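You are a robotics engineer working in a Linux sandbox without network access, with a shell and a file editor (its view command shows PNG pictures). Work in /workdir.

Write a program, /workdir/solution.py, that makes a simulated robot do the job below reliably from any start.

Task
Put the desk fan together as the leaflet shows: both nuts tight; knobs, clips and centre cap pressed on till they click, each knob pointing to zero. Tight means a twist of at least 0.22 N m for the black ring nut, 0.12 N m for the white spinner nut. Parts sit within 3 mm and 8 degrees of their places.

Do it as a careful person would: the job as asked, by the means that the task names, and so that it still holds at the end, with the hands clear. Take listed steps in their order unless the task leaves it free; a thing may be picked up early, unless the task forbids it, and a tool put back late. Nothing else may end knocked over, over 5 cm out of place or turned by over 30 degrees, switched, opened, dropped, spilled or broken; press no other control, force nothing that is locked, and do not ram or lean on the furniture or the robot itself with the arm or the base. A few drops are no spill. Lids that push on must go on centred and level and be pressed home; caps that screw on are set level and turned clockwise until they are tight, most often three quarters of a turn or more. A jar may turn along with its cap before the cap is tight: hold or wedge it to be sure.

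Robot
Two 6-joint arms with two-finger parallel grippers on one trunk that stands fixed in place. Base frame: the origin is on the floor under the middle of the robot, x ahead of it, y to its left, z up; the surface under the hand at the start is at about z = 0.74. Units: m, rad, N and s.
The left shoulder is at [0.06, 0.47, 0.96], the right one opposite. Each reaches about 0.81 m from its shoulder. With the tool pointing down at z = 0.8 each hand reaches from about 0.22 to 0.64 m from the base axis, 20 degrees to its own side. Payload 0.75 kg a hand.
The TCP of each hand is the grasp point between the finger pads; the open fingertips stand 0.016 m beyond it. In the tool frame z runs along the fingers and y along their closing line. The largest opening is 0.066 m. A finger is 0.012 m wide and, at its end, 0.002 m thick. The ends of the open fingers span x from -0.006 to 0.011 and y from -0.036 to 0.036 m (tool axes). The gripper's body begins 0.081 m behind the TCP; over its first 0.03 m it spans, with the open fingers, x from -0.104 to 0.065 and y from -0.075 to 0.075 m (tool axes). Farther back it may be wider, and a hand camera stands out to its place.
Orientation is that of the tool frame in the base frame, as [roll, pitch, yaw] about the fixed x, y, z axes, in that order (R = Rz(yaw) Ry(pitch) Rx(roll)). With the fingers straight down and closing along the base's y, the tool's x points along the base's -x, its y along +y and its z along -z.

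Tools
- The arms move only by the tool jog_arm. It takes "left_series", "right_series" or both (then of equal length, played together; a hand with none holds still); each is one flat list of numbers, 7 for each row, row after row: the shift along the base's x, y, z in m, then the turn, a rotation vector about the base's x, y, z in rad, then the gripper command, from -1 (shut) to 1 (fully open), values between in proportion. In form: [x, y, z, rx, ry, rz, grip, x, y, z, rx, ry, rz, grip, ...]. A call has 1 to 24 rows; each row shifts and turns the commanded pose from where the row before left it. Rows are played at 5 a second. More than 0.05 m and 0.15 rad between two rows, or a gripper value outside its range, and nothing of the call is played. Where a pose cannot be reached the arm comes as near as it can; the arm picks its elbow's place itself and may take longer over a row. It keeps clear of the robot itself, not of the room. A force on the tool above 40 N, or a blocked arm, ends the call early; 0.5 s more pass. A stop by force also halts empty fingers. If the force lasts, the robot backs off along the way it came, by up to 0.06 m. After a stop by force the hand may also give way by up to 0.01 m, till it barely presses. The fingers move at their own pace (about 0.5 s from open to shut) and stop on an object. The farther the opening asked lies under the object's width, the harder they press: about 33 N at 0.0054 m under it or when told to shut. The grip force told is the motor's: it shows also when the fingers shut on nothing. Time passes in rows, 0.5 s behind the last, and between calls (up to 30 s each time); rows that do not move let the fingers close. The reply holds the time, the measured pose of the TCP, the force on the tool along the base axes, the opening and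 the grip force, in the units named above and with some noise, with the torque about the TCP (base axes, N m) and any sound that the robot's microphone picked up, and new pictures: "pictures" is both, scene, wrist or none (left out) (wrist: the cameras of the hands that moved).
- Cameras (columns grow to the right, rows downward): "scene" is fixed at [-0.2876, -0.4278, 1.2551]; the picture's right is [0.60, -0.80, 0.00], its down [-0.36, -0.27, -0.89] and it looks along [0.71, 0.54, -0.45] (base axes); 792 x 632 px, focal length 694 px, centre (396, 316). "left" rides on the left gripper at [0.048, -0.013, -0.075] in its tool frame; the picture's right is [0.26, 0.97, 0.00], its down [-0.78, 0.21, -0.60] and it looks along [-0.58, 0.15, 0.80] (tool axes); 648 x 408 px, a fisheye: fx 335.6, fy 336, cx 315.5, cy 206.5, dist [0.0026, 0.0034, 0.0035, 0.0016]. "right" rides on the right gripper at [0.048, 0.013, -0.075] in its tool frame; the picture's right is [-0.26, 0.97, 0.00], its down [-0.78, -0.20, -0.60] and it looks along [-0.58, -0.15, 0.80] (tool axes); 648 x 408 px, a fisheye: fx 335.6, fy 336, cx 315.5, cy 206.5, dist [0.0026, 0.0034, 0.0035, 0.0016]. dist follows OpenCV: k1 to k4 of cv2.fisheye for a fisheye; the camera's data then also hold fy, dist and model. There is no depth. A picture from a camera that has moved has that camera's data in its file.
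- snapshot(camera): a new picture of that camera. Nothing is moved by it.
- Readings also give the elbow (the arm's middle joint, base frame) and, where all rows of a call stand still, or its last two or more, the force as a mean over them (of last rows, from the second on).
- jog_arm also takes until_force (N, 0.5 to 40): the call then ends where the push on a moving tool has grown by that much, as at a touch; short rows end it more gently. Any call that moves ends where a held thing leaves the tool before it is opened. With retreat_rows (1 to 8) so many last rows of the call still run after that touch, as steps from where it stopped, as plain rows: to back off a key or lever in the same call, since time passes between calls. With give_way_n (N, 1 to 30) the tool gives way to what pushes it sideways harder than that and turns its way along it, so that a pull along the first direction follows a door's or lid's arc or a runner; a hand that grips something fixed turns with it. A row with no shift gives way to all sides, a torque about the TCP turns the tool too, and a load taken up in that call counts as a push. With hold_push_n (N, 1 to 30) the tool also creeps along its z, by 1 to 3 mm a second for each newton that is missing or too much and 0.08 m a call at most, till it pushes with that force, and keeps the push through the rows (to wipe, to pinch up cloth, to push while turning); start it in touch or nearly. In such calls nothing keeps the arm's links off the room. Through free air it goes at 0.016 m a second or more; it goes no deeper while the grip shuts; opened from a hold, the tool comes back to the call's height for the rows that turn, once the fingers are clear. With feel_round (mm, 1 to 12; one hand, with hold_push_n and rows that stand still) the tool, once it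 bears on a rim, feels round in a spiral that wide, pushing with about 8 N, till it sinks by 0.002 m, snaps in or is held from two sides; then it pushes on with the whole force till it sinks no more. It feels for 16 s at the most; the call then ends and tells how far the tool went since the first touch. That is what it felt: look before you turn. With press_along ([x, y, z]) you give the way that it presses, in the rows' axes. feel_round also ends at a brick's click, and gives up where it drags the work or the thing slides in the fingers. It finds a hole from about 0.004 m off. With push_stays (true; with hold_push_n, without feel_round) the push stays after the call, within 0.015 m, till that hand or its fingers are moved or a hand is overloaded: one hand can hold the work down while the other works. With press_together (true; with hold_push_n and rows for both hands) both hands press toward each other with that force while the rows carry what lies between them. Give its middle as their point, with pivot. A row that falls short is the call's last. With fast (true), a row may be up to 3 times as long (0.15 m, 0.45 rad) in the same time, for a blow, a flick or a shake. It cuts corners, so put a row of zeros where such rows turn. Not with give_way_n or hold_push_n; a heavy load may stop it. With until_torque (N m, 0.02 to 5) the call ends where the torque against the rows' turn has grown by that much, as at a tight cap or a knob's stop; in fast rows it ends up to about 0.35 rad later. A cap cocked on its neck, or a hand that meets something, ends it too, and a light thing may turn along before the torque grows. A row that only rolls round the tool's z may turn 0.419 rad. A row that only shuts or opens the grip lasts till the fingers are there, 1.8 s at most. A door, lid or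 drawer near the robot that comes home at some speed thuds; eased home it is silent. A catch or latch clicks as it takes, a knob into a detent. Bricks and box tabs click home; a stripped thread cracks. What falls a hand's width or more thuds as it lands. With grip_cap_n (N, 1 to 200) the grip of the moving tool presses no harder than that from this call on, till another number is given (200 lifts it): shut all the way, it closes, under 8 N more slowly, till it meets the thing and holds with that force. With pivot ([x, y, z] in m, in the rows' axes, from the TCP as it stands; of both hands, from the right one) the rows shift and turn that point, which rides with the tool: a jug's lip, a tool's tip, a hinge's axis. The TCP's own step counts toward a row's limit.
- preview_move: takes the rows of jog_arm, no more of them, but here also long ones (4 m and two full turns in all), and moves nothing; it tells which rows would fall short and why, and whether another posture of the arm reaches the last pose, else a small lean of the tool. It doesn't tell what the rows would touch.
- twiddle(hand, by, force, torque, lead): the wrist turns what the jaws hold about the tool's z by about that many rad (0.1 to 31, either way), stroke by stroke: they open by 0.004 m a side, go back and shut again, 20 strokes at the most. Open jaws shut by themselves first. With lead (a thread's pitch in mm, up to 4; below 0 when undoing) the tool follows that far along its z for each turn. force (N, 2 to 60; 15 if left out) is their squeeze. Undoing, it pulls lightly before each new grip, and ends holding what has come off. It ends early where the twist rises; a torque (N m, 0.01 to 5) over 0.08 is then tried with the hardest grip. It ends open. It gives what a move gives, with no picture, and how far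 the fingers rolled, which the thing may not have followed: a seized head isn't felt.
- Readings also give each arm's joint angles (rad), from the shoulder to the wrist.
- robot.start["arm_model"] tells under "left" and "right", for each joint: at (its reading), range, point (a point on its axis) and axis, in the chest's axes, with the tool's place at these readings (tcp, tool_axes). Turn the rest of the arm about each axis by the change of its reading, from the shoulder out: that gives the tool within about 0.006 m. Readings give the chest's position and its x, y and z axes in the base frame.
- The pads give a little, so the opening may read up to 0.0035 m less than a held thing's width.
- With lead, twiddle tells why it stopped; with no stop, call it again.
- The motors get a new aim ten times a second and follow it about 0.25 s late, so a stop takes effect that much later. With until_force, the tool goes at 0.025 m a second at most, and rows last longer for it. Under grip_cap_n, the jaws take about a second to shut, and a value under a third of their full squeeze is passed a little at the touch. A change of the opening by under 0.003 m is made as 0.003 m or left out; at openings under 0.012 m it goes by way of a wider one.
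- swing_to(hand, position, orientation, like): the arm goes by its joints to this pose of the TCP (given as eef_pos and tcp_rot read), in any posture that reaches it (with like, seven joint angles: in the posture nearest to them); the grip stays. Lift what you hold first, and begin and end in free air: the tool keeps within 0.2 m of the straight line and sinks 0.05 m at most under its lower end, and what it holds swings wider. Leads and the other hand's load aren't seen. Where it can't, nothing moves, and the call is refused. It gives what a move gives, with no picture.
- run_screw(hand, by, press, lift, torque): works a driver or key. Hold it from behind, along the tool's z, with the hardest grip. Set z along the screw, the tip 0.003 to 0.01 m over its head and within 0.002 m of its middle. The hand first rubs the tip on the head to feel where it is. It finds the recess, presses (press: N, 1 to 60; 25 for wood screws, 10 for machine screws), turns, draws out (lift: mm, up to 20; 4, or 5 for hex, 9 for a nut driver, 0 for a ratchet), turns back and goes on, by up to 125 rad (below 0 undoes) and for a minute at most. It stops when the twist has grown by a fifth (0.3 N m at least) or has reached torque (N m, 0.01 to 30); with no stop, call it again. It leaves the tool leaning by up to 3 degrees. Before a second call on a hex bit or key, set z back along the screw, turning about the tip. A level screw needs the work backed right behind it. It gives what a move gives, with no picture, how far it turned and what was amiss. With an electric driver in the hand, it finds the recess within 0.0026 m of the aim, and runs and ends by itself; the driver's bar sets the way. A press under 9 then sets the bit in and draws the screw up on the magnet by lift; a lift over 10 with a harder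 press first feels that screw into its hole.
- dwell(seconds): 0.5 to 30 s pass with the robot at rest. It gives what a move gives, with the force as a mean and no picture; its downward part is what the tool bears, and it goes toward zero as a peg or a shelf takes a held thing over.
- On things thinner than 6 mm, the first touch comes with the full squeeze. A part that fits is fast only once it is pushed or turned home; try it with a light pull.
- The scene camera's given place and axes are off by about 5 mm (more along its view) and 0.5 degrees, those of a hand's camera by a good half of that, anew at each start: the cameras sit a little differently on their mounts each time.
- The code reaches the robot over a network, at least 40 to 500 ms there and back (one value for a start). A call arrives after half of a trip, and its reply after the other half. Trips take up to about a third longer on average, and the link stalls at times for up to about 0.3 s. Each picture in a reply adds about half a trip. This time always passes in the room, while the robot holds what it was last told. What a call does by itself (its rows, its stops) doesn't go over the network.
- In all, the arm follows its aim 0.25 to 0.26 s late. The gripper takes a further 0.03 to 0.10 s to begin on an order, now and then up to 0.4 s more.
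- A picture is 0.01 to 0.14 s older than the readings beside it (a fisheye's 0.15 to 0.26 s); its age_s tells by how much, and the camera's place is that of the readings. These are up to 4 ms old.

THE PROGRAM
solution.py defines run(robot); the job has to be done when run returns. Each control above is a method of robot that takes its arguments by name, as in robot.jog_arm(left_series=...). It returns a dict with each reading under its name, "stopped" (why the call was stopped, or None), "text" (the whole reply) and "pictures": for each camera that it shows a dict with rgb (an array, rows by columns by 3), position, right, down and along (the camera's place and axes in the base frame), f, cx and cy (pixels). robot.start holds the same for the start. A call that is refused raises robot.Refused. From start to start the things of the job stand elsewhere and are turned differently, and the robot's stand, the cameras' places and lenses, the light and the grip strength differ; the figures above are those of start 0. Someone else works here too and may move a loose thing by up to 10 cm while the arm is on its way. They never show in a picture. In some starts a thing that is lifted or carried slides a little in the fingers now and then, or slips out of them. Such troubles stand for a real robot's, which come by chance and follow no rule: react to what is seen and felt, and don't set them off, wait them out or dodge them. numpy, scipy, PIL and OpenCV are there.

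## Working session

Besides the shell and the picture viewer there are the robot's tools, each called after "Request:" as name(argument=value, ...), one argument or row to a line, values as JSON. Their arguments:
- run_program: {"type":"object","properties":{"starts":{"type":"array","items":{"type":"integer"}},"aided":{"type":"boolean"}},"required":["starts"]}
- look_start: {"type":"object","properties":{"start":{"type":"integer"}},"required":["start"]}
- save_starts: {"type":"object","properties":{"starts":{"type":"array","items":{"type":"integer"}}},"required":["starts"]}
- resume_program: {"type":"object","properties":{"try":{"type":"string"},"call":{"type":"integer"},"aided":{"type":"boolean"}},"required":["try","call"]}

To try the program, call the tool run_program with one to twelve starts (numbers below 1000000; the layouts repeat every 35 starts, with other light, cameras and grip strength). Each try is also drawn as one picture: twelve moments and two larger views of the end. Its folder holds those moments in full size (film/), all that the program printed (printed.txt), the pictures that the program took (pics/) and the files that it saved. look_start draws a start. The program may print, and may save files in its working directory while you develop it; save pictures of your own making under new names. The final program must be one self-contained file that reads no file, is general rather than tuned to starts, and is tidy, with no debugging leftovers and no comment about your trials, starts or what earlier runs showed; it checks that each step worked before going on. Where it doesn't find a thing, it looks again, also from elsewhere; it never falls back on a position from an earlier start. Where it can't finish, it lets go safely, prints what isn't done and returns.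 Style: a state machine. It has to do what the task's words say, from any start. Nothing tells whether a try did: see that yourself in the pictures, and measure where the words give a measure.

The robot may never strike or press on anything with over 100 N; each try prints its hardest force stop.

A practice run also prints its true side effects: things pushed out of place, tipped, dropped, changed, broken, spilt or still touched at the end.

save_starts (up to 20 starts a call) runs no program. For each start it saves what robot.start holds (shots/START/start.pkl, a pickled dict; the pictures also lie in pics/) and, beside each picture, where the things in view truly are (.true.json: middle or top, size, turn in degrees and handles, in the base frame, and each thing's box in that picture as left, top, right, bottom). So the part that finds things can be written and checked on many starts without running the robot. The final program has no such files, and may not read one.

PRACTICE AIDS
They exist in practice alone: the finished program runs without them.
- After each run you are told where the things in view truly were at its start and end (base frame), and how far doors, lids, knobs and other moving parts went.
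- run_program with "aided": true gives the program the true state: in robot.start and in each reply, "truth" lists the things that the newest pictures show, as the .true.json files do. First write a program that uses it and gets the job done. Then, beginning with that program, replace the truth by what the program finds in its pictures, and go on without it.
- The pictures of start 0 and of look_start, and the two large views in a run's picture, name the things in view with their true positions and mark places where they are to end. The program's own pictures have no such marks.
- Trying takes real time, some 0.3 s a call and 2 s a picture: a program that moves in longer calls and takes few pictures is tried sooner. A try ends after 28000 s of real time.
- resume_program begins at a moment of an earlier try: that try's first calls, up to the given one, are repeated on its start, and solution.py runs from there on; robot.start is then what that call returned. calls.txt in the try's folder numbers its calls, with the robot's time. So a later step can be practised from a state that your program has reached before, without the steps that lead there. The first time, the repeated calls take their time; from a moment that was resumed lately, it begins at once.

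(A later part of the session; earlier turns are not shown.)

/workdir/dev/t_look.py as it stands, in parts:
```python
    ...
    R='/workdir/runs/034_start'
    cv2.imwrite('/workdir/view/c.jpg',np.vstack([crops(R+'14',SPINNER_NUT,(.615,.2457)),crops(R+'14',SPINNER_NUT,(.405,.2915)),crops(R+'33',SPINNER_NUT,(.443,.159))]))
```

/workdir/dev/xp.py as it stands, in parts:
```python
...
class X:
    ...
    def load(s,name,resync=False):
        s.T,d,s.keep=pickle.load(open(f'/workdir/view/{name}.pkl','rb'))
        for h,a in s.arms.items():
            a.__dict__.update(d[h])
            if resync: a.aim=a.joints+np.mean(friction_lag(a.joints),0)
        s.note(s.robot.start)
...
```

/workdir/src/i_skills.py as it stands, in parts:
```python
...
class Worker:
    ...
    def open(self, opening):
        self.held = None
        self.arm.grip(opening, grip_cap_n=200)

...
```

```bash
cd /workdir; cat src/f_arm.py; cat src/e_parts.py | sed -n 1,148p
```

```text
from e_parts import *  # BUILD-DROP

# ----------------------------------------------------------------------------------------------
# One arm: its linkage, what its readings miss, and moves that allow for the joints' friction.
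# Joints: waist, shoulder, elbow, forearm roll, wrist pitch, wrist twist.
# ----------------------------------------------------------------------------------------------

UPPER_ARM, ELBOW_STEP, FOREARM, HAND_LENGTH = 0.3, 0.05955, 0.3, 0.2
ELBOW_REACH, ELBOW_LEAD = math.hypot(UPPER_ARM, ELBOW_STEP), math.atan2(ELBOW_STEP, UPPER_ARM)
JOINT_RANGE = np.array([(-2.6, -1.2, ELBOW_LEAD + 0.29, -2.0, 0.22, -2.95), (2.6, 1.2, 2.75, 2.0, 2.1, 2.95)])
DOWN = np.diag([-1.0, 1.0, -1.0])
WRIST_DROOP = 0.007
USUAL_ERRORS = np.r_[np.zeros(8), 4 * MM]
JOINT_STIFFNESS = np.array([57.0, 240.0, 220.0, 30.0, 37.0, 10.0])
SHOULDER, TWIST = np.eye(6)[[1, 5]]
WRIST_SHAKE = np.outer([0.014, -0.010, 0.006, -0.003, 0], [0, 0, 0, 1, 1, 1])


class Setback(Exception):
    """A step did not go as planned."""


class Lost(Setback):
    """What is known of the table no longer fits what is seen."""


def turns_about(axis, angles):
    first, second = (axis + 1) % 3, (axis + 2) % 3
    result = np.zeros(np.shape(angles) + (3, 3))
    result[..., axis, axis] = 1
    result[..., first, first] = result[..., second, second] = np.cos(angles)
    result[..., second, first], result[..., first, second] = np.sin(angles), -np.sin(angles)
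    return result


def linkage(shoulder, joints):
    """The tool's poses and the elbow's places for joint angles."""
    q = np.moveaxis(np.asarray(joints, float), -1, 0)
    upper = turns_about(2, q[0]) @ turns_about(1, q[1])
    lower = upper @ turns_about(1, q[2])
    elbow = shoulder + upper @ np.array([ELBOW_STEP, 0, UPPER_ARM])
    tool = np.zeros(q[0].shape + (4, 4))
    tool[..., :3, :3] = lower @ turns_about(2, q[3]) @ turns_about(1, q[4]) @ turns_about(2, q[5])
    tool[..., :3, 3] = elbow + lower[..., 2] * FOREARM + tool[..., :3, 2] * HAND_LENGTH
    tool[..., 3, 3] = 1
    return tool, elbow


def joint_angles(shoulder, tool):
    """The joint angles for the tool's poses; the elbow comes out straight beyond the reach."""
    x, y, z = np.moveaxis(tool[..., :3, 3] - tool[..., :3, 2] * HAND_LENGTH - shoulder, -1, 0)
    square = x ** 2 + y ** 2 + z ** 2
    bend = np.arccos(np.clip((square - ELBOW_REACH ** 2 - FOREARM ** 2) / (2 * ELBOW_REACH * FOREARM), -1, 1))
    waist = np.arctan2(y, x)
    slope = np.arctan2(np.hypot(x, y), z) - np.arctan2(FOREARM * np.sin(bend), ELBOW_REACH + FOREARM * np.cos(bend))
    wrist = np.swapaxes(turns_about(2, waist) @ turns_about(1, slope + bend), -1, -2) @ tool[..., :3, :3]
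    return np.stack([waist, slope - ELBOW_LEAD, bend + ELBOW_LEAD, np.arctan2(wrist[..., 1, 2], wrist[..., 0, 2]),
                     np.arccos(np.clip(wrist[..., 2, 2], -1, 1)), np.arctan2(wrist[..., 2, 1], -wrist[..., 2, 0])], -1)


def wrist_droop(joints):
    """How far the hand's weight turns the wrist beyond its readings."""
    slope, roll, pitch = joints[..., 1] + joints[..., 2], joints[..., 3], joints[..., 4]
    droop = np.zeros(np.shape(joints))
    droop[..., 3] = -np.sin(slope) * np.sin(pitch) * np.sin(roll)
    droop[..., 4] = np.sin(slope) * np.cos(pitch) * np.cos(roll) + np.cos(slope) * np.sin(pitch)
    return droop * WRIST_DROOP


def friction_lag(joints):
    """How far each joint's command stands from it after a move toward lesser and greater angles."""
    forearm = FOREARM * math.sin(joints[1] + joints[2])
    reach = ELBOW_REACH * math.sin(joints[1] + ELBOW_LEAD) + forearm
    sag = np.array([0, -39 * reach, -34 * forearm, 0, 0, 0])
    band = np.array([2, max(35 * reach - 2.5, 4), 7, 3, 3.2, 2.4])
    return (sag - band) * 1e-3, (sag + band) * 1e-3


def hand_turn(yaw, lean):
    """Fingers down, the camera looking toward the yaw, and the tips swung that way by the lean."""
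    return turns_about(2, yaw) @ turns_about(1, -np.asarray(lean)) @ DOWN


def straight(first, last, count):
    step = difference(last, first)
    return np.array([nudged(first, step * (k + 1) / count) for k in range(count)])


class Link:
    """The robot, with its latest readings and a count of the parts that it has heard snap on and not pop off."""

    def __init__(self, robot):
        self.robot, self.latest = robot, robot.start
        self.clicks = 0

    def call(self, control, **arguments):
        try:
            reply = getattr(self.robot, control)(**arguments)
        except self.robot.Refused as refusal:
            raise Setback(f"{control} was refused: {refusal}")
        if "left_eef_pos" in reply:
            self.latest = reply
        self.clicks += sum(line.count("snap") - line.count("pop") for line in reply["text"].splitlines() if line.startswith("heard"))
        return reply


class Arm:
    def __init__(self, link, name):
        self.link, self.name = link, name
        self.side = 1 if name == "left" else -1
        start = link.robot.start
        self.shoulder = np.array(start["arm_model"][name]["point"][1]) + np.round(start["chest position"], 3)
        self.errors = USUAL_ERRORS
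        self.mount = inverse(self.read_pose()) @ View(start["pictures"][name]).pose
        self.aim = joint_angles(self.shoulder, pose(self.reading("eef_pos") + 7 * MM * UP, DOWN))
        self.opening = FULL_GAP

    def reading(self, name):
        return np.array(self.link.latest[f"{self.name}_{name}"], float)

    def read_pose(self):
        return pose(self.reading("eef_pos"), Rotation.from_euler("xyz", self.reading("tcp_rot")).as_matrix())

    @property
    def joints(self):
        return joint_angles(self.shoulder, self.read_pose())

    @property
    def neutral(self):
        """The command with which the hand stays where it is and presses on nothing."""
        return self.joints + np.mean(friction_lag(self.joints), 0)

    @property
    def gap(self):
        return float(self.reading("finger_gap"))

    @property
    def grip_command(self):
        return float(np.clip(2 * self.opening / FULL_GAP - 1, -1, 1))

    @property
    def tool(self):
        return self.tool_at(self.joints)

    def tool_at(self, joints, errors=None):
        """Where the tool truly is at these readings."""
        errors = self.errors if errors is None else errors
        return linkage(self.shoulder + errors[6:], joints + errors[:6] + wrist_droop(joints))[0]

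    def joints_for(self, tool):
        joints = joint_angles(self.shoulder + self.errors[6:], tool)
        joints = joints - self.errors[:6] - wrist_droop(joints)
        joints[..., 5] = wrap(joints[..., 5])
        return joints

    def slack(self, joints):
        """How far the joints are from their nearest limit."""
        return np.minimum(joints - JOINT_RANGE[0], JOINT_RANGE[1] - joints).min(-1)

    def rows_to(self, aims, pace):
        """Rows that take the command through these joint angles, at most `pace` metres each."""
        rows, here = [], self.aim
        for aim in aims:
            for count in range(1, 200):
                tools = linkage(self.shoulder, np.linspace(here, aim, count + 1))[0]
                steps = np.array([difference(b, a) for a, b in zip(tools, tools[1:])])
                if norm(steps[:, :3], axis=1).max() <= pace and norm(steps[:, 3:], axis=1).max() <= 0.145:
                    break
            rows += [[*map(float, step), self.grip_command] for step in steps]
            here = aim
        return rows

    def send(self, rows, aim, look=False, **options):
        """Play rows that take the command to the aim.  A stop is a setback unless it was asked for or
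        comes from the jolt of the fingers."""
        batches = np.array_split(rows, math.ceil(len(rows) / 24))
        for number, batch in enumerate(batches, 1):
            pictures = {"pictures": "wrist"} if look and number == len(batches) else {}
            reply = self.link.call("jog_arm", **{f"{self.name}_series": np.ravel(batch).tolist()}, **pictures, **options)
            if reply["stopped"] or "out of reach" in reply["text"]:
                aim = None
            if reply["stopped"]:
                break
        self.aim = self.neutral if aim is None else aim
        if reply["stopped"] and not {"until_torque", "feel_round", "grip_cap_n"} & set(options):
            raise Lost(reply["stopped"])
        return reply

    def play(self, aims, pace=0.04, rest=0, **options):
        """Send the command through joint angles, then rest for so many rows.  The elbow is kept bent."""
        aims = np.array(aims)
        aims[:, 2] = np.maximum(aims[:, 2], JOINT_RANGE[0, 2] - 0.05)
        return self.send(self.rows_to(list(aims) + [aims[-1]] * rest, pace), aims[-1], **options)

    def lead(self, path):
        """Commands that bring the joints along a path although friction holds each one back, and
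        the way that each joint goes last."""
        aims, here, ahead, ways = [], self.joints, self.aim - self.joints, np.zeros(6)
        for joints in path:
            moving = np.abs(joints - here) > 1.2e-3
            ways = np.where(moving, np.sign(joints - here), ways)
            if not aims:
                aims.append(here + np.choose(ways.astype(int) + 1, np.insert(friction_lag(here), 1, ahead, 0)))
            here = np.where(moving, joints, here)
            aims.append(here + np.choose(ways.astype(int) + 1, np.insert(friction_lag(here), 1, ahead, 0)))
        return aims, ways

    def follow(self, path, free=True, **options):
        """Go along a path of joint angles.  Where the hand comes to rest in free air, that tells
        where its command truly stands."""
        aims, ways = self.lead(path)
        reply = self.play(aims, **options)
        if free and options.get("rest"):
            low, high = friction_lag(self.joints)
            ahead = self.aim - self.joints
            self.aim += 0.5 * (np.choose(ways.astype(int) + 1, [low, np.clip(ahead, low, high), high]) - ahead)
        return reply

    def line(self, first, last):
        """Joint angles along a straight move of the tool."""
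        step = difference(last, first)
        count = math.ceil(max(norm(step[:3]) / 0.03, norm(step[3:]) / 0.13, 1))
        return list(self.joints_for(straight(first, last, count)))

    def move(self, target, **options):
        return self.follow(self.line(self.tool, target), **options)

    def rates(self, joints, held):
        """How a frame that rides with the tool moves with each joint."""
        here = self.tool_at(joints) @ held
        return np.array([difference(tool @ held, here) for tool in self.tool_at(joints + 1e-6 * np.eye(6))]).T / 1e-6

    def settle(self, target, held=np.eye(4), tolerance=0.5 * MM, height=1.2 * MM, lever=0.02):
        """Bring a frame that rides with the tool onto the target.  The wrist does the fine part, with
        a dying shake that works off its friction, while the big joints' command stands still."""
        base, moves = self.neutral, 0
        for attempt in range(10):
            miss, leeway = difference(target, self.tool @ held), np.clip(attempt / 4, 1, 2)
            if norm(miss[:2]) > 3.5 * MM or abs(miss[2]) > height * min(1 + attempt / 4, 2) or norm(miss[3:]) > 1.5 * DEG * leeway:
                if moves == 6:
                    break
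                self.move(target @ inverse(held), rest=1, pace=0.012)
                base, moves = self.neutral, moves + 1
            elif math.hypot(*miss[:2], miss[5] * lever) > tolerance * leeway:
                step = np.linalg.solve(self.rates(self.joints, held)[[0, 1, 5], 3:], miss[[0, 1, 5]])
                self.play(np.r_[base[:3], self.neutral[3:] + step] + WRIST_SHAKE, rest=1)
            else:
                break

    def drag(self, target):
        """Go on to the target against a load: the command moves by as much as the hand is short."""
        return self.play([self.aim + self.joints_for(target) - self.joints], pace=0.004, rest=1)

    def relax(self, **options):
        """Take the command back to where the hand is, so that it presses on nothing."""
        return self.play([self.neutral], pace=0.01, **options)

    def bear(self, held, force, rest=2):
        """Push straight down with the held frame, with this force beyond the shoulder's friction."""
        joints = self.joints
        load = self.rates(joints, held)[2] * -force / JOINT_STIFFNESS
        return self.play([np.where(SHOULDER, joints + friction_lag(joints)[1], self.neutral) + load], pace=0.005, rest=rest)

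    def feel(self, held, push=4, width=3):
        """Feel round for the hole.  The command creeps meanwhile; the load tells where to."""
        reply = self.play([self.aim], rest=1, hold_push_n=push, feel_round=width, press_along=[0, 0, -1])
        if not reply["stopped"]:
            load = self.rates(self.joints, held)[:3].T @ -self.reading("contact_force") / JOINT_STIFFNESS
            self.aim = self.neutral + load
        return reply

    def roll(self, angle, pace=0.4, rest=1, **options):
        """Turn the last joint alone, by at most `pace` radians a row."""
        count = math.ceil(abs(angle) / pace)
        step = linkage(self.shoulder, self.aim)[0][:3, 2] * angle / max(count, 1)
        rows = [[0, 0, 0, *step, self.grip_command]] * count + [[0] * 6 + [self.grip_command]] * rest
        return self.send(rows, self.aim + TWIST * angle, **options)

    def grip(self, opening, rest=2, **options):
        """Move the fingers.  Their jolt loosens the joints, so the command is put where the hand is."""
        self.opening = opening
        return self.play([self.neutral], rest=rest, **options)

    def view(self, reply):
        view = View(reply["pictures"][self.name])
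        view.arm, view.joints, view.gap = self, self.joints, self.gap
        return self.locate(view)

    def locate(self, view):
        view.pose = self.tool_at(view.joints) @ self.mount
        mask_fingers(view, self.mount, view.gap)
        return view

    def look(self):
        return self.view(self.link.call("snapshot", camera=self.name))
from d_fingers import *  # BUILD-DROP

# ----------------------------------------------------------------------------------------------
# The parts of the fan.  Each has its origin in the middle of its underside and z along its axis;
# the stand's origin is under the motor's axis, with the knobs toward -y.
# ----------------------------------------------------------------------------------------------

TAB_RADIUS = 84.3
TAB_ANGLES = (45, 135, 225, 315)
KNOB_X, KNOB_Y = 32.0, -66.0


def stand_body():
    solids = [Solid((62.1, 72.1, 22.5), (0, 20.8), shows="tc", at=placed(0, -22), pitch=4),
              Solid((62, 72, 22.4), (1, 18), ANY, "b", placed(0, -22), pitch=8),
              Solid(26.9, (45.9, 87.8)),
              Solid((12.6, 12.6, 0.3), (87.8, 93.1), ANY, "tc"),
              Solid(9.9, (93.1, 106.4), ANY, "tc"),
              Solid(2.8, (106.4, 144), ANY, "ts")]
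    for side in (-1, 1):
        solids += [Solid(2.85, (22, 30.5), ANY, "s", placed(side * KNOB_X, KNOB_Y), pitch=1.5),
                   Solid((3.2, 9.9, 0.5), (22, 71.3), ANY, "tcs", placed(side * 31.3, 0), pitch=4),
                   Solid(7.55, (34.6, 39.1), TEAL, "tbs", placed(0, 0, 62.5, rot_y(side * 90 * DEG)))]
        for vent in (rot_z(angle * DEG) for angle in range(0, 360, 20)):
            solids.append(Wire(vent @ (27, side * 1.2, 54), vent @ (27, side * 1.2, 72), vent @ (0, side, 0), DARK, 4))
    return Body(solids)


def white_guard_body():
    solids = [Solid(76.6, (26, 36.3), shows="tcbsh", hole=71.9, pitch=4),
              Solid(27.2, (0, 5.2), shows="tch", hole=(13.2, 13.2, 0.2))]
    for tab in map(round_about, TAB_ANGLES):
        solids += [Solid((9.4, 7, 2), (32, 36.5), shows="t", at=tab @ placed(82.3)),
                   Solid(2.4, (36.5, 48.9), ANY, "ts", tab @ placed(TAB_RADIUS))]
    return Body(solids)


def teal_guard_body():
    solids = [Solid(76.5, (0, 6), TEAL, "bs", hole=72.5, pitch=4),
              Solid(21.7, (30, 33.2), TEAL, "t"),
              Solid(9.8, (33.2, 43.5), ANY, "tc")]
    for tab in map(round_about, TAB_ANGLES):
        solids += [Solid((9.4, 6.9, 2), (0, 4.7), TEAL, "tb", tab @ placed(82.3)),
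                   Solid(3.8, (0, 4.7), ANY, "hc", tab @ placed(TAB_RADIUS), hole=2.8, solid=False)]
    return Body(solids)


def propeller_body():
    blade = np.array([(16.1, -13.6, 3.5), (25.9, -25.4, 2.8), (35.8, -33.4, 2.8), (44.2, -33.5, 3.8),
                      (52.9, -28.6, 5.2), (62.0, -11.5, 8.3), (62.8, 6.1, 10.9), (56.7, 22.2, 13.5),
                      (49.1, 30.4, 14.9), (41.0, 32.5, 16.0), (30.9, 28.3, 16.6), (17.2, 13.9, 15.8)])
    solids = [Solid(15.1, (0, 20), ANY, "tch", hole=3.0, pitch=1.5)]
    for angle in (0, 120, 240):
        corners = blade @ rot_z(angle * DEG).T
        solids += [Wire(a, b, np.cross(b - a, UP), WARM, 4) for a, b in zip(corners, corners[1:])]
    return Body(solids)


def knob_body(look):
    return Body([Solid(13.1, (0, 13.7), look, "tbs", pitch=1.5),
                 Solid((1.2, 5.1, 0.1), (15.9, 16), LIGHT, "t", placed(0, 5.9), pitch=0.8, solid=False)])


def lid_body(radius, height, *marks):
    return Body([Solid(radius, (0, height), ANY, "t", pitch=1.5),
                 Solid(radius, (0, height - 1), ANY, "bs", pitch=1.5), *marks])


def blades():
    """Plates that stand in for the faces of the propeller's blades."""
    return [Solid((24, 34, 22), (-1, 1), shows="", at=round_about(angle) @ placed(39.5, 0, 9.7, turn_between(UP, unit((0, -0.19, 1)))))
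            for angle in (0, 120, 240)]


def hoops(*rings):
    """Thin rings, as (radius, height) pairs, that stand in for a guard's wires."""
    return [Solid(radius, (z - 1, z), hole=radius - 1) for radius, z in rings]


class Kind:
    """A sort of part.  Sizes are given in millimetres.
    tint: the mixes of log colours in which it stands out from what lies round it
    period: the turn in degrees after which it looks the same, 0 if it is round
    hold: the width between the pads, the height of their middle, and of the fingertips
    bulk: solids that take up room and hide what is behind them, but whose edges are not looked for"""

    def __init__(self, name, body, radius, height, tint, hold, period=0, bulk=()):
        self.name, self.body, self.tint, self.period = name, body, np.atleast_2d(np.asarray(tint, np.float32)), period
        self.radius, self.height = radius * MM, height * MM
        self.small = radius < 30
        self.width, self.hold_z, self.tips_z = np.array(hold) * MM
        solids = [solid for solid in body.solids if solid.solid] + list(bulk)
        self.skin = np.concatenate([solid.skin(5 * MM) for solid in solids]
                                   + [solid.rows[0] for solid in body.solids if isinstance(solid, Wire)])
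        self.hull, self.cover = Hull(self.skin), Body(solids)
        self.opening = min(self.width + 14 * MM, FULL_GAP)
        self.release = min(self.width + 10 * MM, FULL_GAP)
        self.hover = max(35 * MM, self.height - self.tips_z + 15 * MM)


BLACK, WHITE, BRIGHT = (-0.4, -0.4, -0.4), (0, 0.6, 2.4), 3 * np.eye(3, dtype=np.float32)
STAND = Kind("stand", stand_body(), 104, 144, BRIGHT, (53.8, 82, 73), 360)
SPEED_KNOB = Kind("speed knob", knob_body(DARK), 13.1, 16, BLACK, (26.2, 10, 5), 360)
TIMER_KNOB = Kind("timer knob", knob_body(WARM), 13.1, 16, (1, -1, 0), (26.2, 10, 5), 360)
WHITE_GUARD = Kind("white guard", white_guard_body(), 92, 49, BRIGHT, (4.2, 33, 29.8), 90,
                   hoops((50, 5), (62, 10), (71, 20)))
RING_NUT = Kind("ring nut", Body([Solid(20.1, (0, 9.8), DARK, "tbsh", hole=11.1, pitch=1.5)]),
                20.1, 10, BLACK, (39.5, 5.5, 2))
SPACER = Kind("spacer", Body([Solid(8.05, (0, 8.3), WARM, "tcbsh", hole=3.0, pitch=1)]),
              8.05, 8.3, (-0.3, 1.5, -1.2), (16.1, 5, 2.2))
PROPELLER = Kind("propeller", propeller_body(), 63, 20, [(1, -1, 0), (0.5, 0, -0.5)], (30.2, 17.5, 14.5), 120, blades())
SPINNER_NUT = Kind("spinner nut", lid_body(12.1, 13.5), 12.1, 14.5, WHITE, (24.2, 8, 4))
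TEAL_GUARD = Kind("teal guard", teal_guard_body(), 92, 44, (-2, 1, 1), (19.6, 39, 35.3), 90,
                  hoops((76, 14), (70, 22), (60, 28), (45, 32), (33, 33)))
CLIP = Kind("clip", Body([Solid(6.35, (0, 11.4), DARK, "tbs", pitch=1)]), 6.35, 12.6, BLACK, (12.7, 8.5, 4.5))
CAP = Kind("centre cap", lid_body(19.1, 12.7, Solid(13.95, (13.9, 14), DARK, "t", pitch=2, solid=False),
                                  Solid(12.15, (13.9, 14), LIGHT, "t", pitch=2, solid=False)),
           19.1, 14, WHITE, (38.2, 8, 4))
# The log colours of the small parts against grey: lightness, redness and blueness.
COLOURS = {**dict.fromkeys((SPEED_KNOB, RING_NUT, CLIP), (-0.95, 0.06, -0.04)), **dict.fromkeys((SPINNER_NUT, CAP), (0.35, 0, -0.03)),
           TIMER_KNOB: (-0.65, 0.85, -0.13), SPACER: (0, 0.14, -0.75)}
KNOBS, NUTS, GUARDS = (SPEED_KNOB, TIMER_KNOB), (RING_NUT, SPINNER_NUT), (WHITE_GUARD, TEAL_GUARD)


class Thing:
    """One part and where it lies."""

    def __init__(self, kind, where):
        self.kind, self.pose, self.views = kind, where, []

    @property
    def middle(self):
        return apply(self.pose, UP * self.kind.height / 2)

    @property
    def upright(self):
        return tilt_of(self.pose) < 7 * DEG

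    @property
    def skin(self):
        return apply(self.pose, self.kind.skin)

    def covers(self, place):
        """Whether the place lies within its outline or right at it, seen from above."""
        if self.kind is STAND:
            return bool(np.all(np.abs(apply(inverse(self.pose), [*place[:2], 0])[:2] / MM - (0, -22)) < (62, 72)))
        radius = {PROPELLER: 20 * MM, WHITE_GUARD: 70 * MM, TEAL_GUARD: 76 * MM}.get(self.kind, self.kind.radius + 4 * MM)
        return norm(self.middle[:2] - place[:2]) < radius
```

```bash
cd /workdir; cat > dev/raw.py <<'EOF'
"""raw.py run x0 y0 x1 y1 scale name1 name2 ... (like 773r) -> view/c.jpg"""
import sys,cv2,numpy as np
run=sys.argv[1]; x0,y0,x1,y1=map(int,sys.argv[2:6]); s=float(sys.argv[6]); ims=[]
for n in sys.argv[7:]:
    im=cv2.imread(f"{run}/pics/{int(n[:-1]):03d}_{dict(r='right',l='left')[n[-1]]}.png")[y0:y1,x0:x1]; im=cv2.resize(im,None,fx=s,fy=s,interpolation=cv2.INTER_CUBIC); cv2.putText(im,n,(5,25),0,.8,(0,255,255),2); ims.append(im)
c=max(1,min(len(ims),1500//ims[0].shape[1]))
while len(ims)%c: ims.append(ims[0]*0)
cv2.imwrite('view/c.jpg',np.vstack([np.hstack(ims[i:i+c]) for i in range(0,len(ims),c)]))
EOF
ls runs/049_start201/pics | grep png | awk -F_ '{printf "%s%s ", $1+0, substr($2,1,1)}' | tr ' ' '\n' | sort -n | awk '$1+0>560 && $1+0<830' | tr '\n' ' '; cat runs/049_start201/pics/780_right.json | head -c 600; python dev/raw.py runs/049_start201 0 0 648 408 0.57 758r 773r 775r 777r 780r 787r 788r 789r 799r 801r 805r 807r 813r 816r 818l 819l
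```

```text
561l 572l 587l 604l 616l 619r 620r 621r 626r 627r 631r 633r 634r 636r 646r 650r 651r 652r 664r 665r 667r 670r 678r 679r 680r 686r 688r 691r 696r 702r 703r 705r 714r 722r 725r 728l 729l 730l 731l 732l 733l 736r 737r 738r 739r 740r 741r 742r 743r 744r 745r 748l 749l 750l 751l 753r 754r 755r 756r 758r 773r 775r 777r 780r 787r 788r 789r 799r 801r 805r 807r 813r 816r 818l 819l 820l 821l 822l 823l 825r 826r 827r 828r 829r {"position": [0.4699, -0.0984, 0.9512], "right": [-0.7823, -0.6221, 0.0324], "down": [-0.3529, 0.4856, 0.7999], "along": [-0.5134, 0.6142, -0.5993], "f": 335.6, "cx": 315.5, "cy": 206.5, "fy": 336.0, "dist": [0.0026, 0.0034, 0.0035, 0.0016], "model": "fisheye", "age_s": 0.224}
```

View /workdir/view/c.jpg

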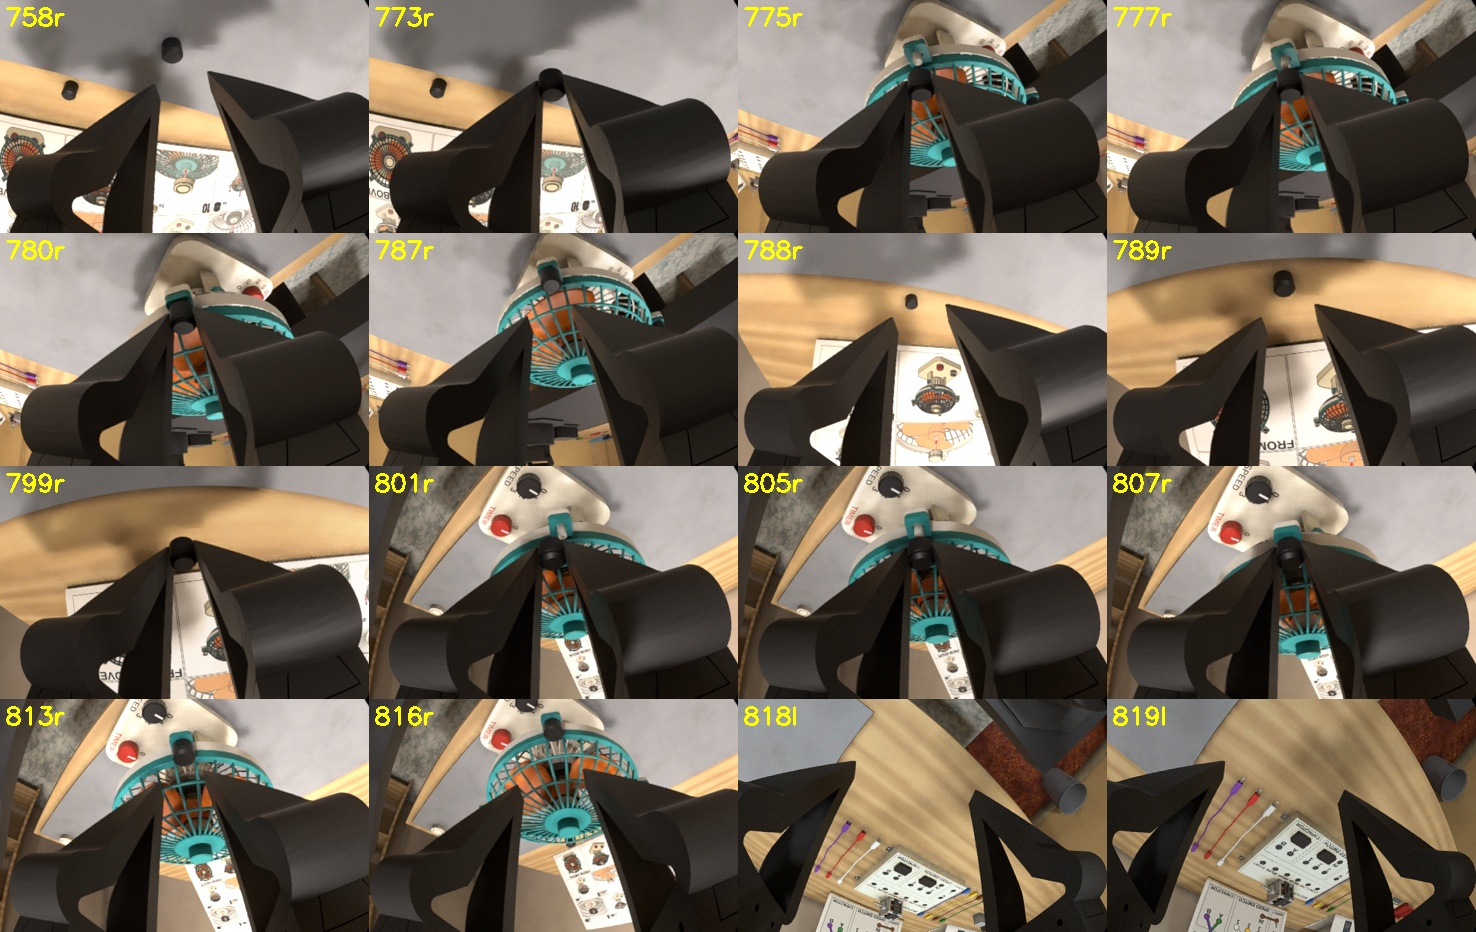

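```bash
cd /workdir; python dev/raw.py runs/049_start201 170 20 470 260 1.25 665r 667r 670r 678r 679r 680r 686r 688r 691r 696r 702r 703r 705r 714r 722r 725r
```

```text
(no output)
```

View /workdir/view/c.jpg

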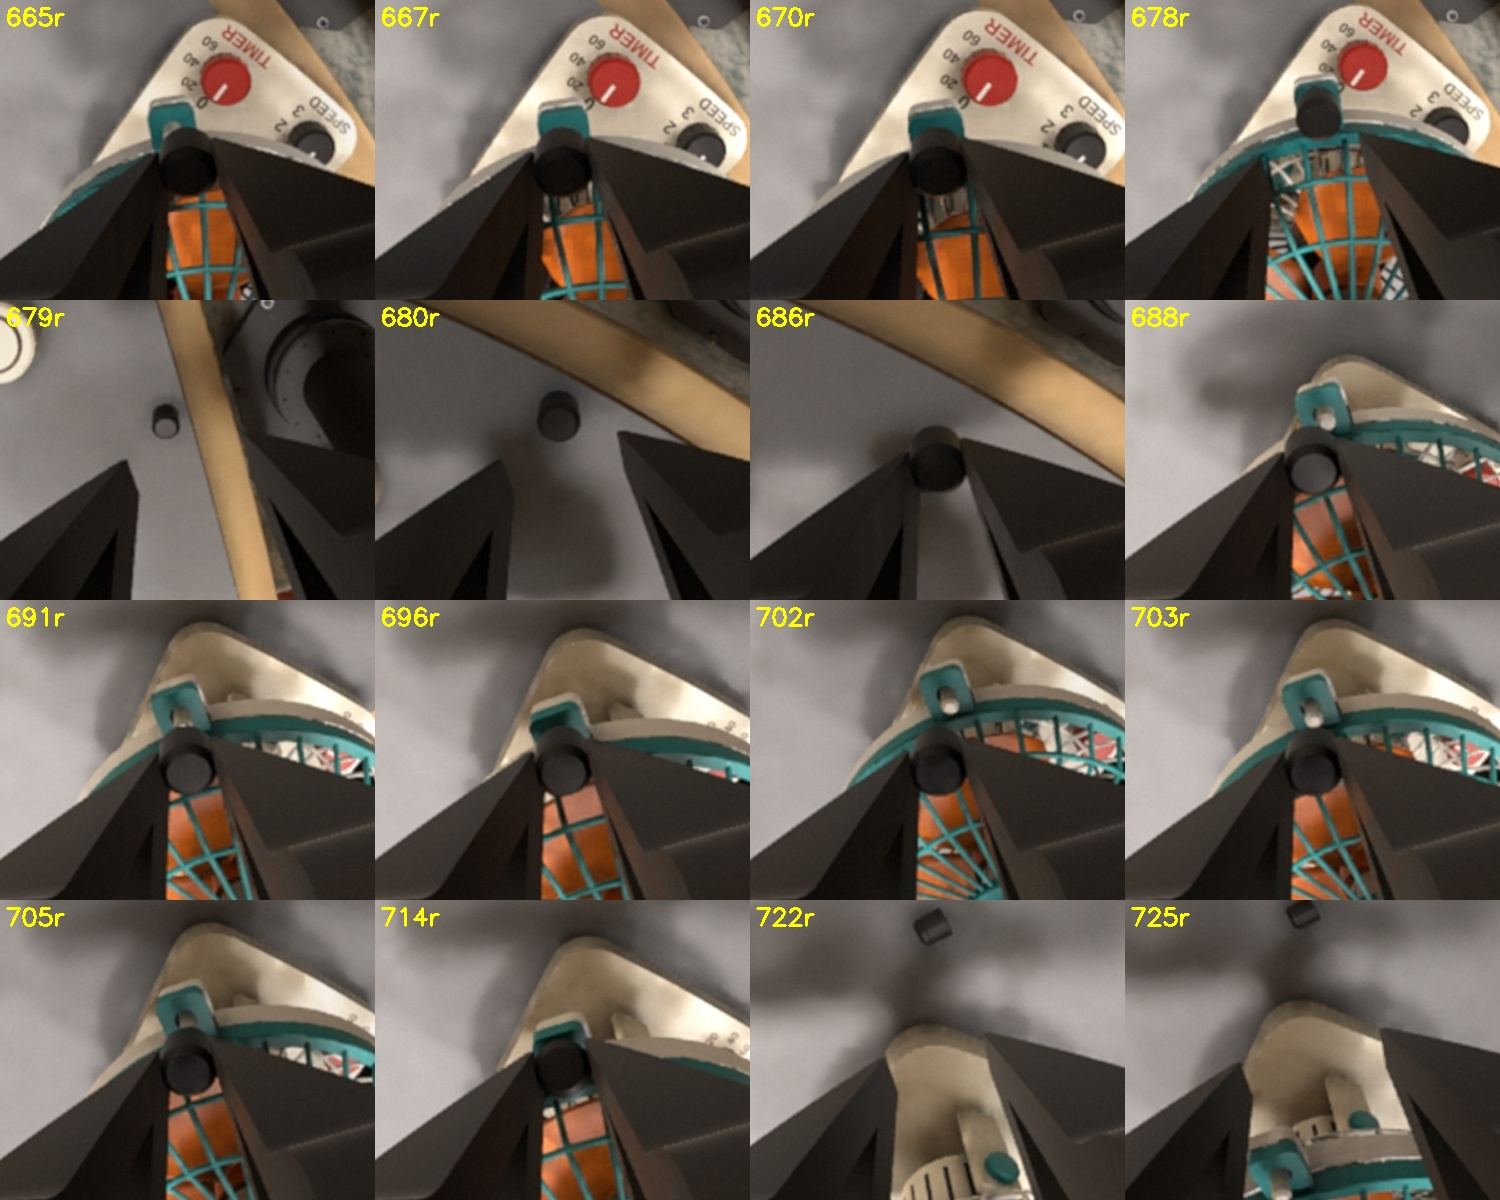

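```bash
cd /workdir; for n in 688 691 696 702 703 705 714 722 725; do python -c "
import json;d=json.load(open('runs/049_start201/pics/${n}_right.json'));print($n,d['position'],d['along'])"; done; sed -n 675,705p runs/049_start201/calls.txt | tr '\n' ';'; ls runs/049_start201/film; python dev/raw.py runs/049_start201 0 0 648 408 1.1 714r 722r 725r 729l
```

```text
688 [0.4487, -0.0754, 0.9982] [-0.3053, 0.461, -0.8333]
691 [0.4596, -0.0887, 0.9864] [-0.4071, 0.5266, -0.7463]
696 [0.461, -0.0882, 0.9737] [-0.4098, 0.5241, -0.7465]
702 [0.4613, -0.0877, 0.9992] [-0.3883, 0.543, -0.7445]
703 [0.4604, -0.088, 0.9903] [-0.403, 0.5333, -0.7438]
705 [0.4604, -0.0886, 0.9824] [-0.4066, 0.5309, -0.7435]
714 [0.4643, -0.0916, 0.9694] [-0.4109, 0.5273, -0.7437]
722 [0.4731, -0.1103, 0.928] [-0.4407, 0.4564, -0.773]
725 [0.4736, -0.1105, 0.9558] [-0.4377, 0.4619, -0.7714]
675 1689.2 s jog_arm;676 1693.0 s jog_arm;677 1696.3 s jog_arm;678 1699.5 s jog_arm;679 1702.7 s jog_arm;680 1706.9 s jog_arm;681 1709.9 s jog_arm;682 1713.0 s jog_arm;683 1716.4 s jog_arm;684 1720.4 s jog_arm;685 1724.1 s jog_arm;686 1728.5 s jog_arm;687 1734.2 s jog_arm;688 1737.6 s jog_arm;689 1740.9 s jog_arm;690 1745.3 s jog_arm;691 1749.2 s jog_arm;692 1753.2 s jog_arm;693 1761.5 s jog_arm;694 1766.4 s jog_arm;695 1771.3 s jog_arm;696 1776.3 s jog_arm;697 1799.5 s jog_arm;698 1802.5 s jog_arm;699 1804.5 s jog_arm;700 1806.7 s jog_arm;701 1808.7 s jog_arm;702 1810.8 s jog_arm;703 1812.9 s jog_arm;704 1815.0 s jog_arm;705 1817.0 s jog_arm;00_0s.png
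01_59s.png
02_150s.png
03_234s.png
04_376s.png
05_619s.png
06_1000s.png
07_1235s.png
08_1523s.png
09_1896s.png
10_2344s.png
11_2775s.png
```

View /workdir/view/c.jpg

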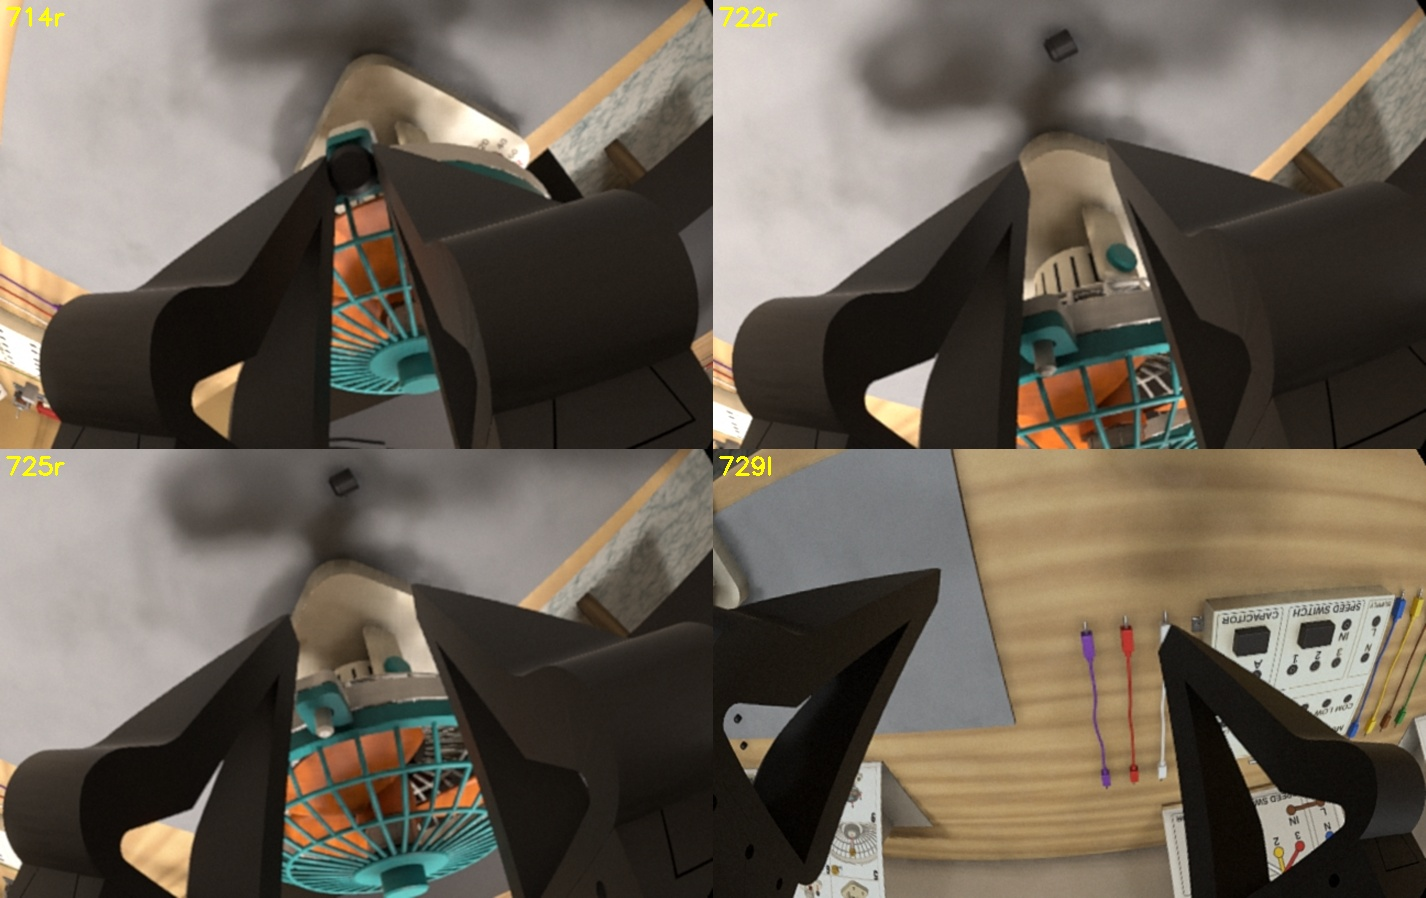

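```bash
cd /workdir; cat dev/sumup.py | head -40; python dev/sumup.py 048 | cut -c1-260
```

```text
import sys,glob,re,os
for d in sorted(glob.glob('/workdir/runs/%s_*'%sys.argv[1]),key=lambda d:int(d.split('start')[1])):
    if not os.path.exists(d+'/log.txt'): continue
    L=open(d+'/log.txt').read().split('\n'); out=[]; n=0; probes=0; t=''
    for l in L:
        m=re.match(r'\[(\d+)\]',l)
        if m: n=int(m.group(1))
        if '== ' in l: t=l.split('t=')[1]
        if ' probed ' in l: probes+=1
        if 'PLAN' in l:
            if probes>1: out[-1]+=f'x{probes}'
            probes=0; w=l.split(); k=w[1][:3]
            out.append(k.upper() if 'MOUNT' in l else k)
        if '== tap' in l: out.append('tap')
        if l.startswith('Setback'): out.append(f"<{n}:{l.split(chr(39))[1]}:{l.split(': ',1)[1][:44]}>")
        if l.startswith(('Not done','The fan')): out.append(l[:30])
    print(os.path.basename(d)[4:],f'(L{int(d.split("start")[1])%35})',' '.join(out),f'n={n} t={t}')
start116 (L11) tim cli sta sta <110:shove:the stand is not where it was> SPE TIM WHIx3 RIN SPA PRO SPI TEAx2 CLI tap CLI cli CLIx2 cli CLIx2 CEN The fan is put together. n=788 t=1726 cpu=151
start117 (L12) tim cli cli sta sta SPE TIM WHIx2 RIN SPA PROx2 SPI TEA CLI CLI tap CLI cli CLIx2 CEN The fan is put together. n=782 t=1722 cpu=134
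start118 (L13) spe tim sta SPE tap TIMx2 WHI rin RINx2 SPA PRO spi SPI TEA CLI CLI tap cli CLI cli CLI CEN The fan is put together. n=747 t=1704 cpu=139
start119 (L14) sta sta spi spa whi spe SPE TIM WHI <220:offer:stopped in row 12 (left hand): the held thin> <223:survey:the stand is not in sight> <238:survey:the stand is not in sight> <254:survey:the stand is not in sight> <270:survey:the stand is not in sig
start123 (L18) tim cli sta sta SPE TIMx2 WHIx6 RIN SPA PRO <416:take:the fingers have missed the propeller> PRO <422:approach:the propeller is not where it was> PRO SPI TEA CLI CLIx2 cli CLI cli CLIx6 CEN The fan is put together. n=860 t=1976 cpu=236
start125 (L20) cen spe cli spa cli sta sta SPE TIM <218:approach:the timer knob is not where it was> TIMx3 WHI RIN SPA PRO SPI TEA CLI CLI <752:insert:the clip does not go on>x10 CLI cli cli CLI CEN The fan is put together. n=889 t=2118 cpu=207
start126 (L21) cli sta sta SPEx2 TIM TIM WHI rin RINx2 SPA PRO SPI TEA CLIx2 CLI cli CLIx2 cli CLIx2 CEN The fan is put together. n=794 t=1923 cpu=165
start130 (L25) cli <26:approach:the clip is not where it was> cli cen cli cli cli sta sta SPE TIM WHIx2 rin RIN RIN RIN RIN RIN RIN RIN RIN RIN RIN RIN RIN RIN RIN RIN RIN RIN RIN RIN RIN RIN RIN RIN Not done: ring nut, spacer, pr n=686 t=1502 cpu=189
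```

```bash
cd /workdir; cat > dev/t_probe.py <<'EOF'
"""first probes of a kind: estimated and true aim errors"""
import sys,re,glob
kind=sys.argv[1]
for f in sorted(sum((glob.glob(f'/workdir/runs/{r}_*/log.txt') for r in sys.argv[2:]),[])):
    cur=None;rows=[]
    for l in open(f):
        if 'PLAN' in l: cur=l.strip() if kind in l and 'MOUNT' in l else None; first=True
        if cur and ' probed ' in l:
            if first: rows.append([cur.split(' at ')[0].split()[-1][0]+' '+cur.split('lean')[1].split('cost')[0].strip()+' '+cur.split('MOUNT')[1].replace(' ','')]); first=False
            rows[-1].append(l.split('probed')[1].split()[0])
    print(f.split('/')[3],' | '.join(r[0]+': '+','.join(r[1:]) for r in rows))
EOF
python dev/t_probe.py clip 046 047 048
```

```text
046_start108 r 10 [59.6-59.6]: 0.6 | r -0 [59.659.6]: 0.2,0.4 | r -0 [-59.6-59.6]: 5.0,-0.3 | l 30 [-59.659.6]: -0.5
046_start109 l 10 [-59.6-59.6]: -0.0 | l 10 [-59.659.6]: 0.2 | r -0 [59.6-59.6]: 7.3,-0.8 | r 30 [59.659.6]: 2.2
046_start110 r -0 [59.6-59.6]: 0.6 | l 10 [-59.6-59.6]: -1.4 | r 30 [59.659.6]: 5.6,0.3 | l 40 [-59.659.6]: 7.6,7.1,1.1
046_start111 
046_start112 r 10 [59.6-59.6]: 1.9 | r -0 [-59.6-59.6]: -0.7 | r -0 [59.659.6]: -1.2 | r 20 [-59.659.6]: 3.6,0.7,4.3,4.7,0.0
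046_start113 r 10 [59.6-59.6]: 1.7 | r 10 [59.659.6]: -0.4 | l 30 [-59.659.6]: 6.4,1.1 | l 30 [-59.6-59.6]: 0.7
046_start114 r -0 [59.6-59.6]: 1.4 | r -0 [59.659.6]: 2.8 | l 30 [-59.6-59.6]: 0.4 | l 30 [-59.659.6]: 6.3,1.0
046_start115 
047_start120 r 10 [59.6-59.6]: 0.8 | r 10 [59.659.6]: -0.4 | r -0 [-59.6-59.6]: 5.6,-0.7 | l 30 [-59.659.6]: 1.5
047_start121 r 10 [59.6-59.6]: -0.6 | r -0 [59.659.6]: -0.7 | l 30 [-59.6-59.6]: 0.1 | l 30 [-59.659.6]: 6.5,0.5
047_start122 r 10 [59.6-59.6]: -0.8 | r 10 [59.659.6]: 1.8 | l 30 [-59.6-59.6]: 8.3,7.3,8.5,0.8 | l 40 [-59.659.6]: 0.4
047_start124 r 10 [59.6-59.6]: 0.1 | r -0 [59.659.6]: 2.8 | l 30 [-59.659.6]: 0.4 | l 30 [-59.6-59.6]: 0.7
047_start127 l 10 [-59.6-59.6]: 0.4 | r -0 [59.6-59.6]: -0.6 | l -0 [-59.659.6]: -0.8 | r -0 [59.659.6]: 3.6,-0.5
047_start130 
047_start135 r 10 [59.6-59.6]: 1.4 | r -0 [59.659.6]: 0.8 | l 30 [-59.6-59.6]: 5.3,1.3 | l -0 [-59.659.6]: 0.2
047_start137 l 10 [-59.6-59.6]: 1.5 | r 10 [59.6-59.6]: 0.5 | r 10 [59.659.6]: 1.5 | l -0 [-59.659.6]: -0.3
048_start116 r 10 [59.6-59.6]: 2.0 | r 10 [59.659.6]: -0.4 | l 30 [-59.659.6]: 5.1,1.0 | l 30 [-59.6-59.6]: 6.1,2.1
048_start117 r 10 [59.6-59.6]: 2.3 | l -0 [-59.6-59.6]: 1.5 | r -0 [59.659.6]: -1.6 | l 30 [-59.659.6]: 5.8,0.2
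048_start118 r 10 [59.6-59.6]: 1.8 | r 10 [59.659.6]: -1.1 | l 30 [-59.659.6]: 0.3 | l 20 [-59.6-59.6]: 0.7
048_start119 
048_start123 r 10 [59.6-59.6]: -0.5 | r 10 [59.659.6]: 4.6,0.3 | l 30 [-59.6-59.6]: 0.1 | l 40 [-59.659.6]: 8.4,8.0,7.9,6.2,5.1,0.7
048_start125 r 10 [59.6-59.6]: 1.7 | r -0 [59.659.6]: 0.8,0.7,0.2,1.2,0.2,-0.1,-0.0,1.2,0.1,0.6 | l 40 [-59.659.6]: 1.2 | l -0 [-59.6-59.6]: 0.3
048_start126 r 10 [59.6-59.6]: 3.4,-1.0 | r 30 [59.659.6]: 1.2 | l 48 [-59.659.6]: 6.2,1.8 | l 30 [-59.6-59.6]: 5.6,1.8
048_start130 
```

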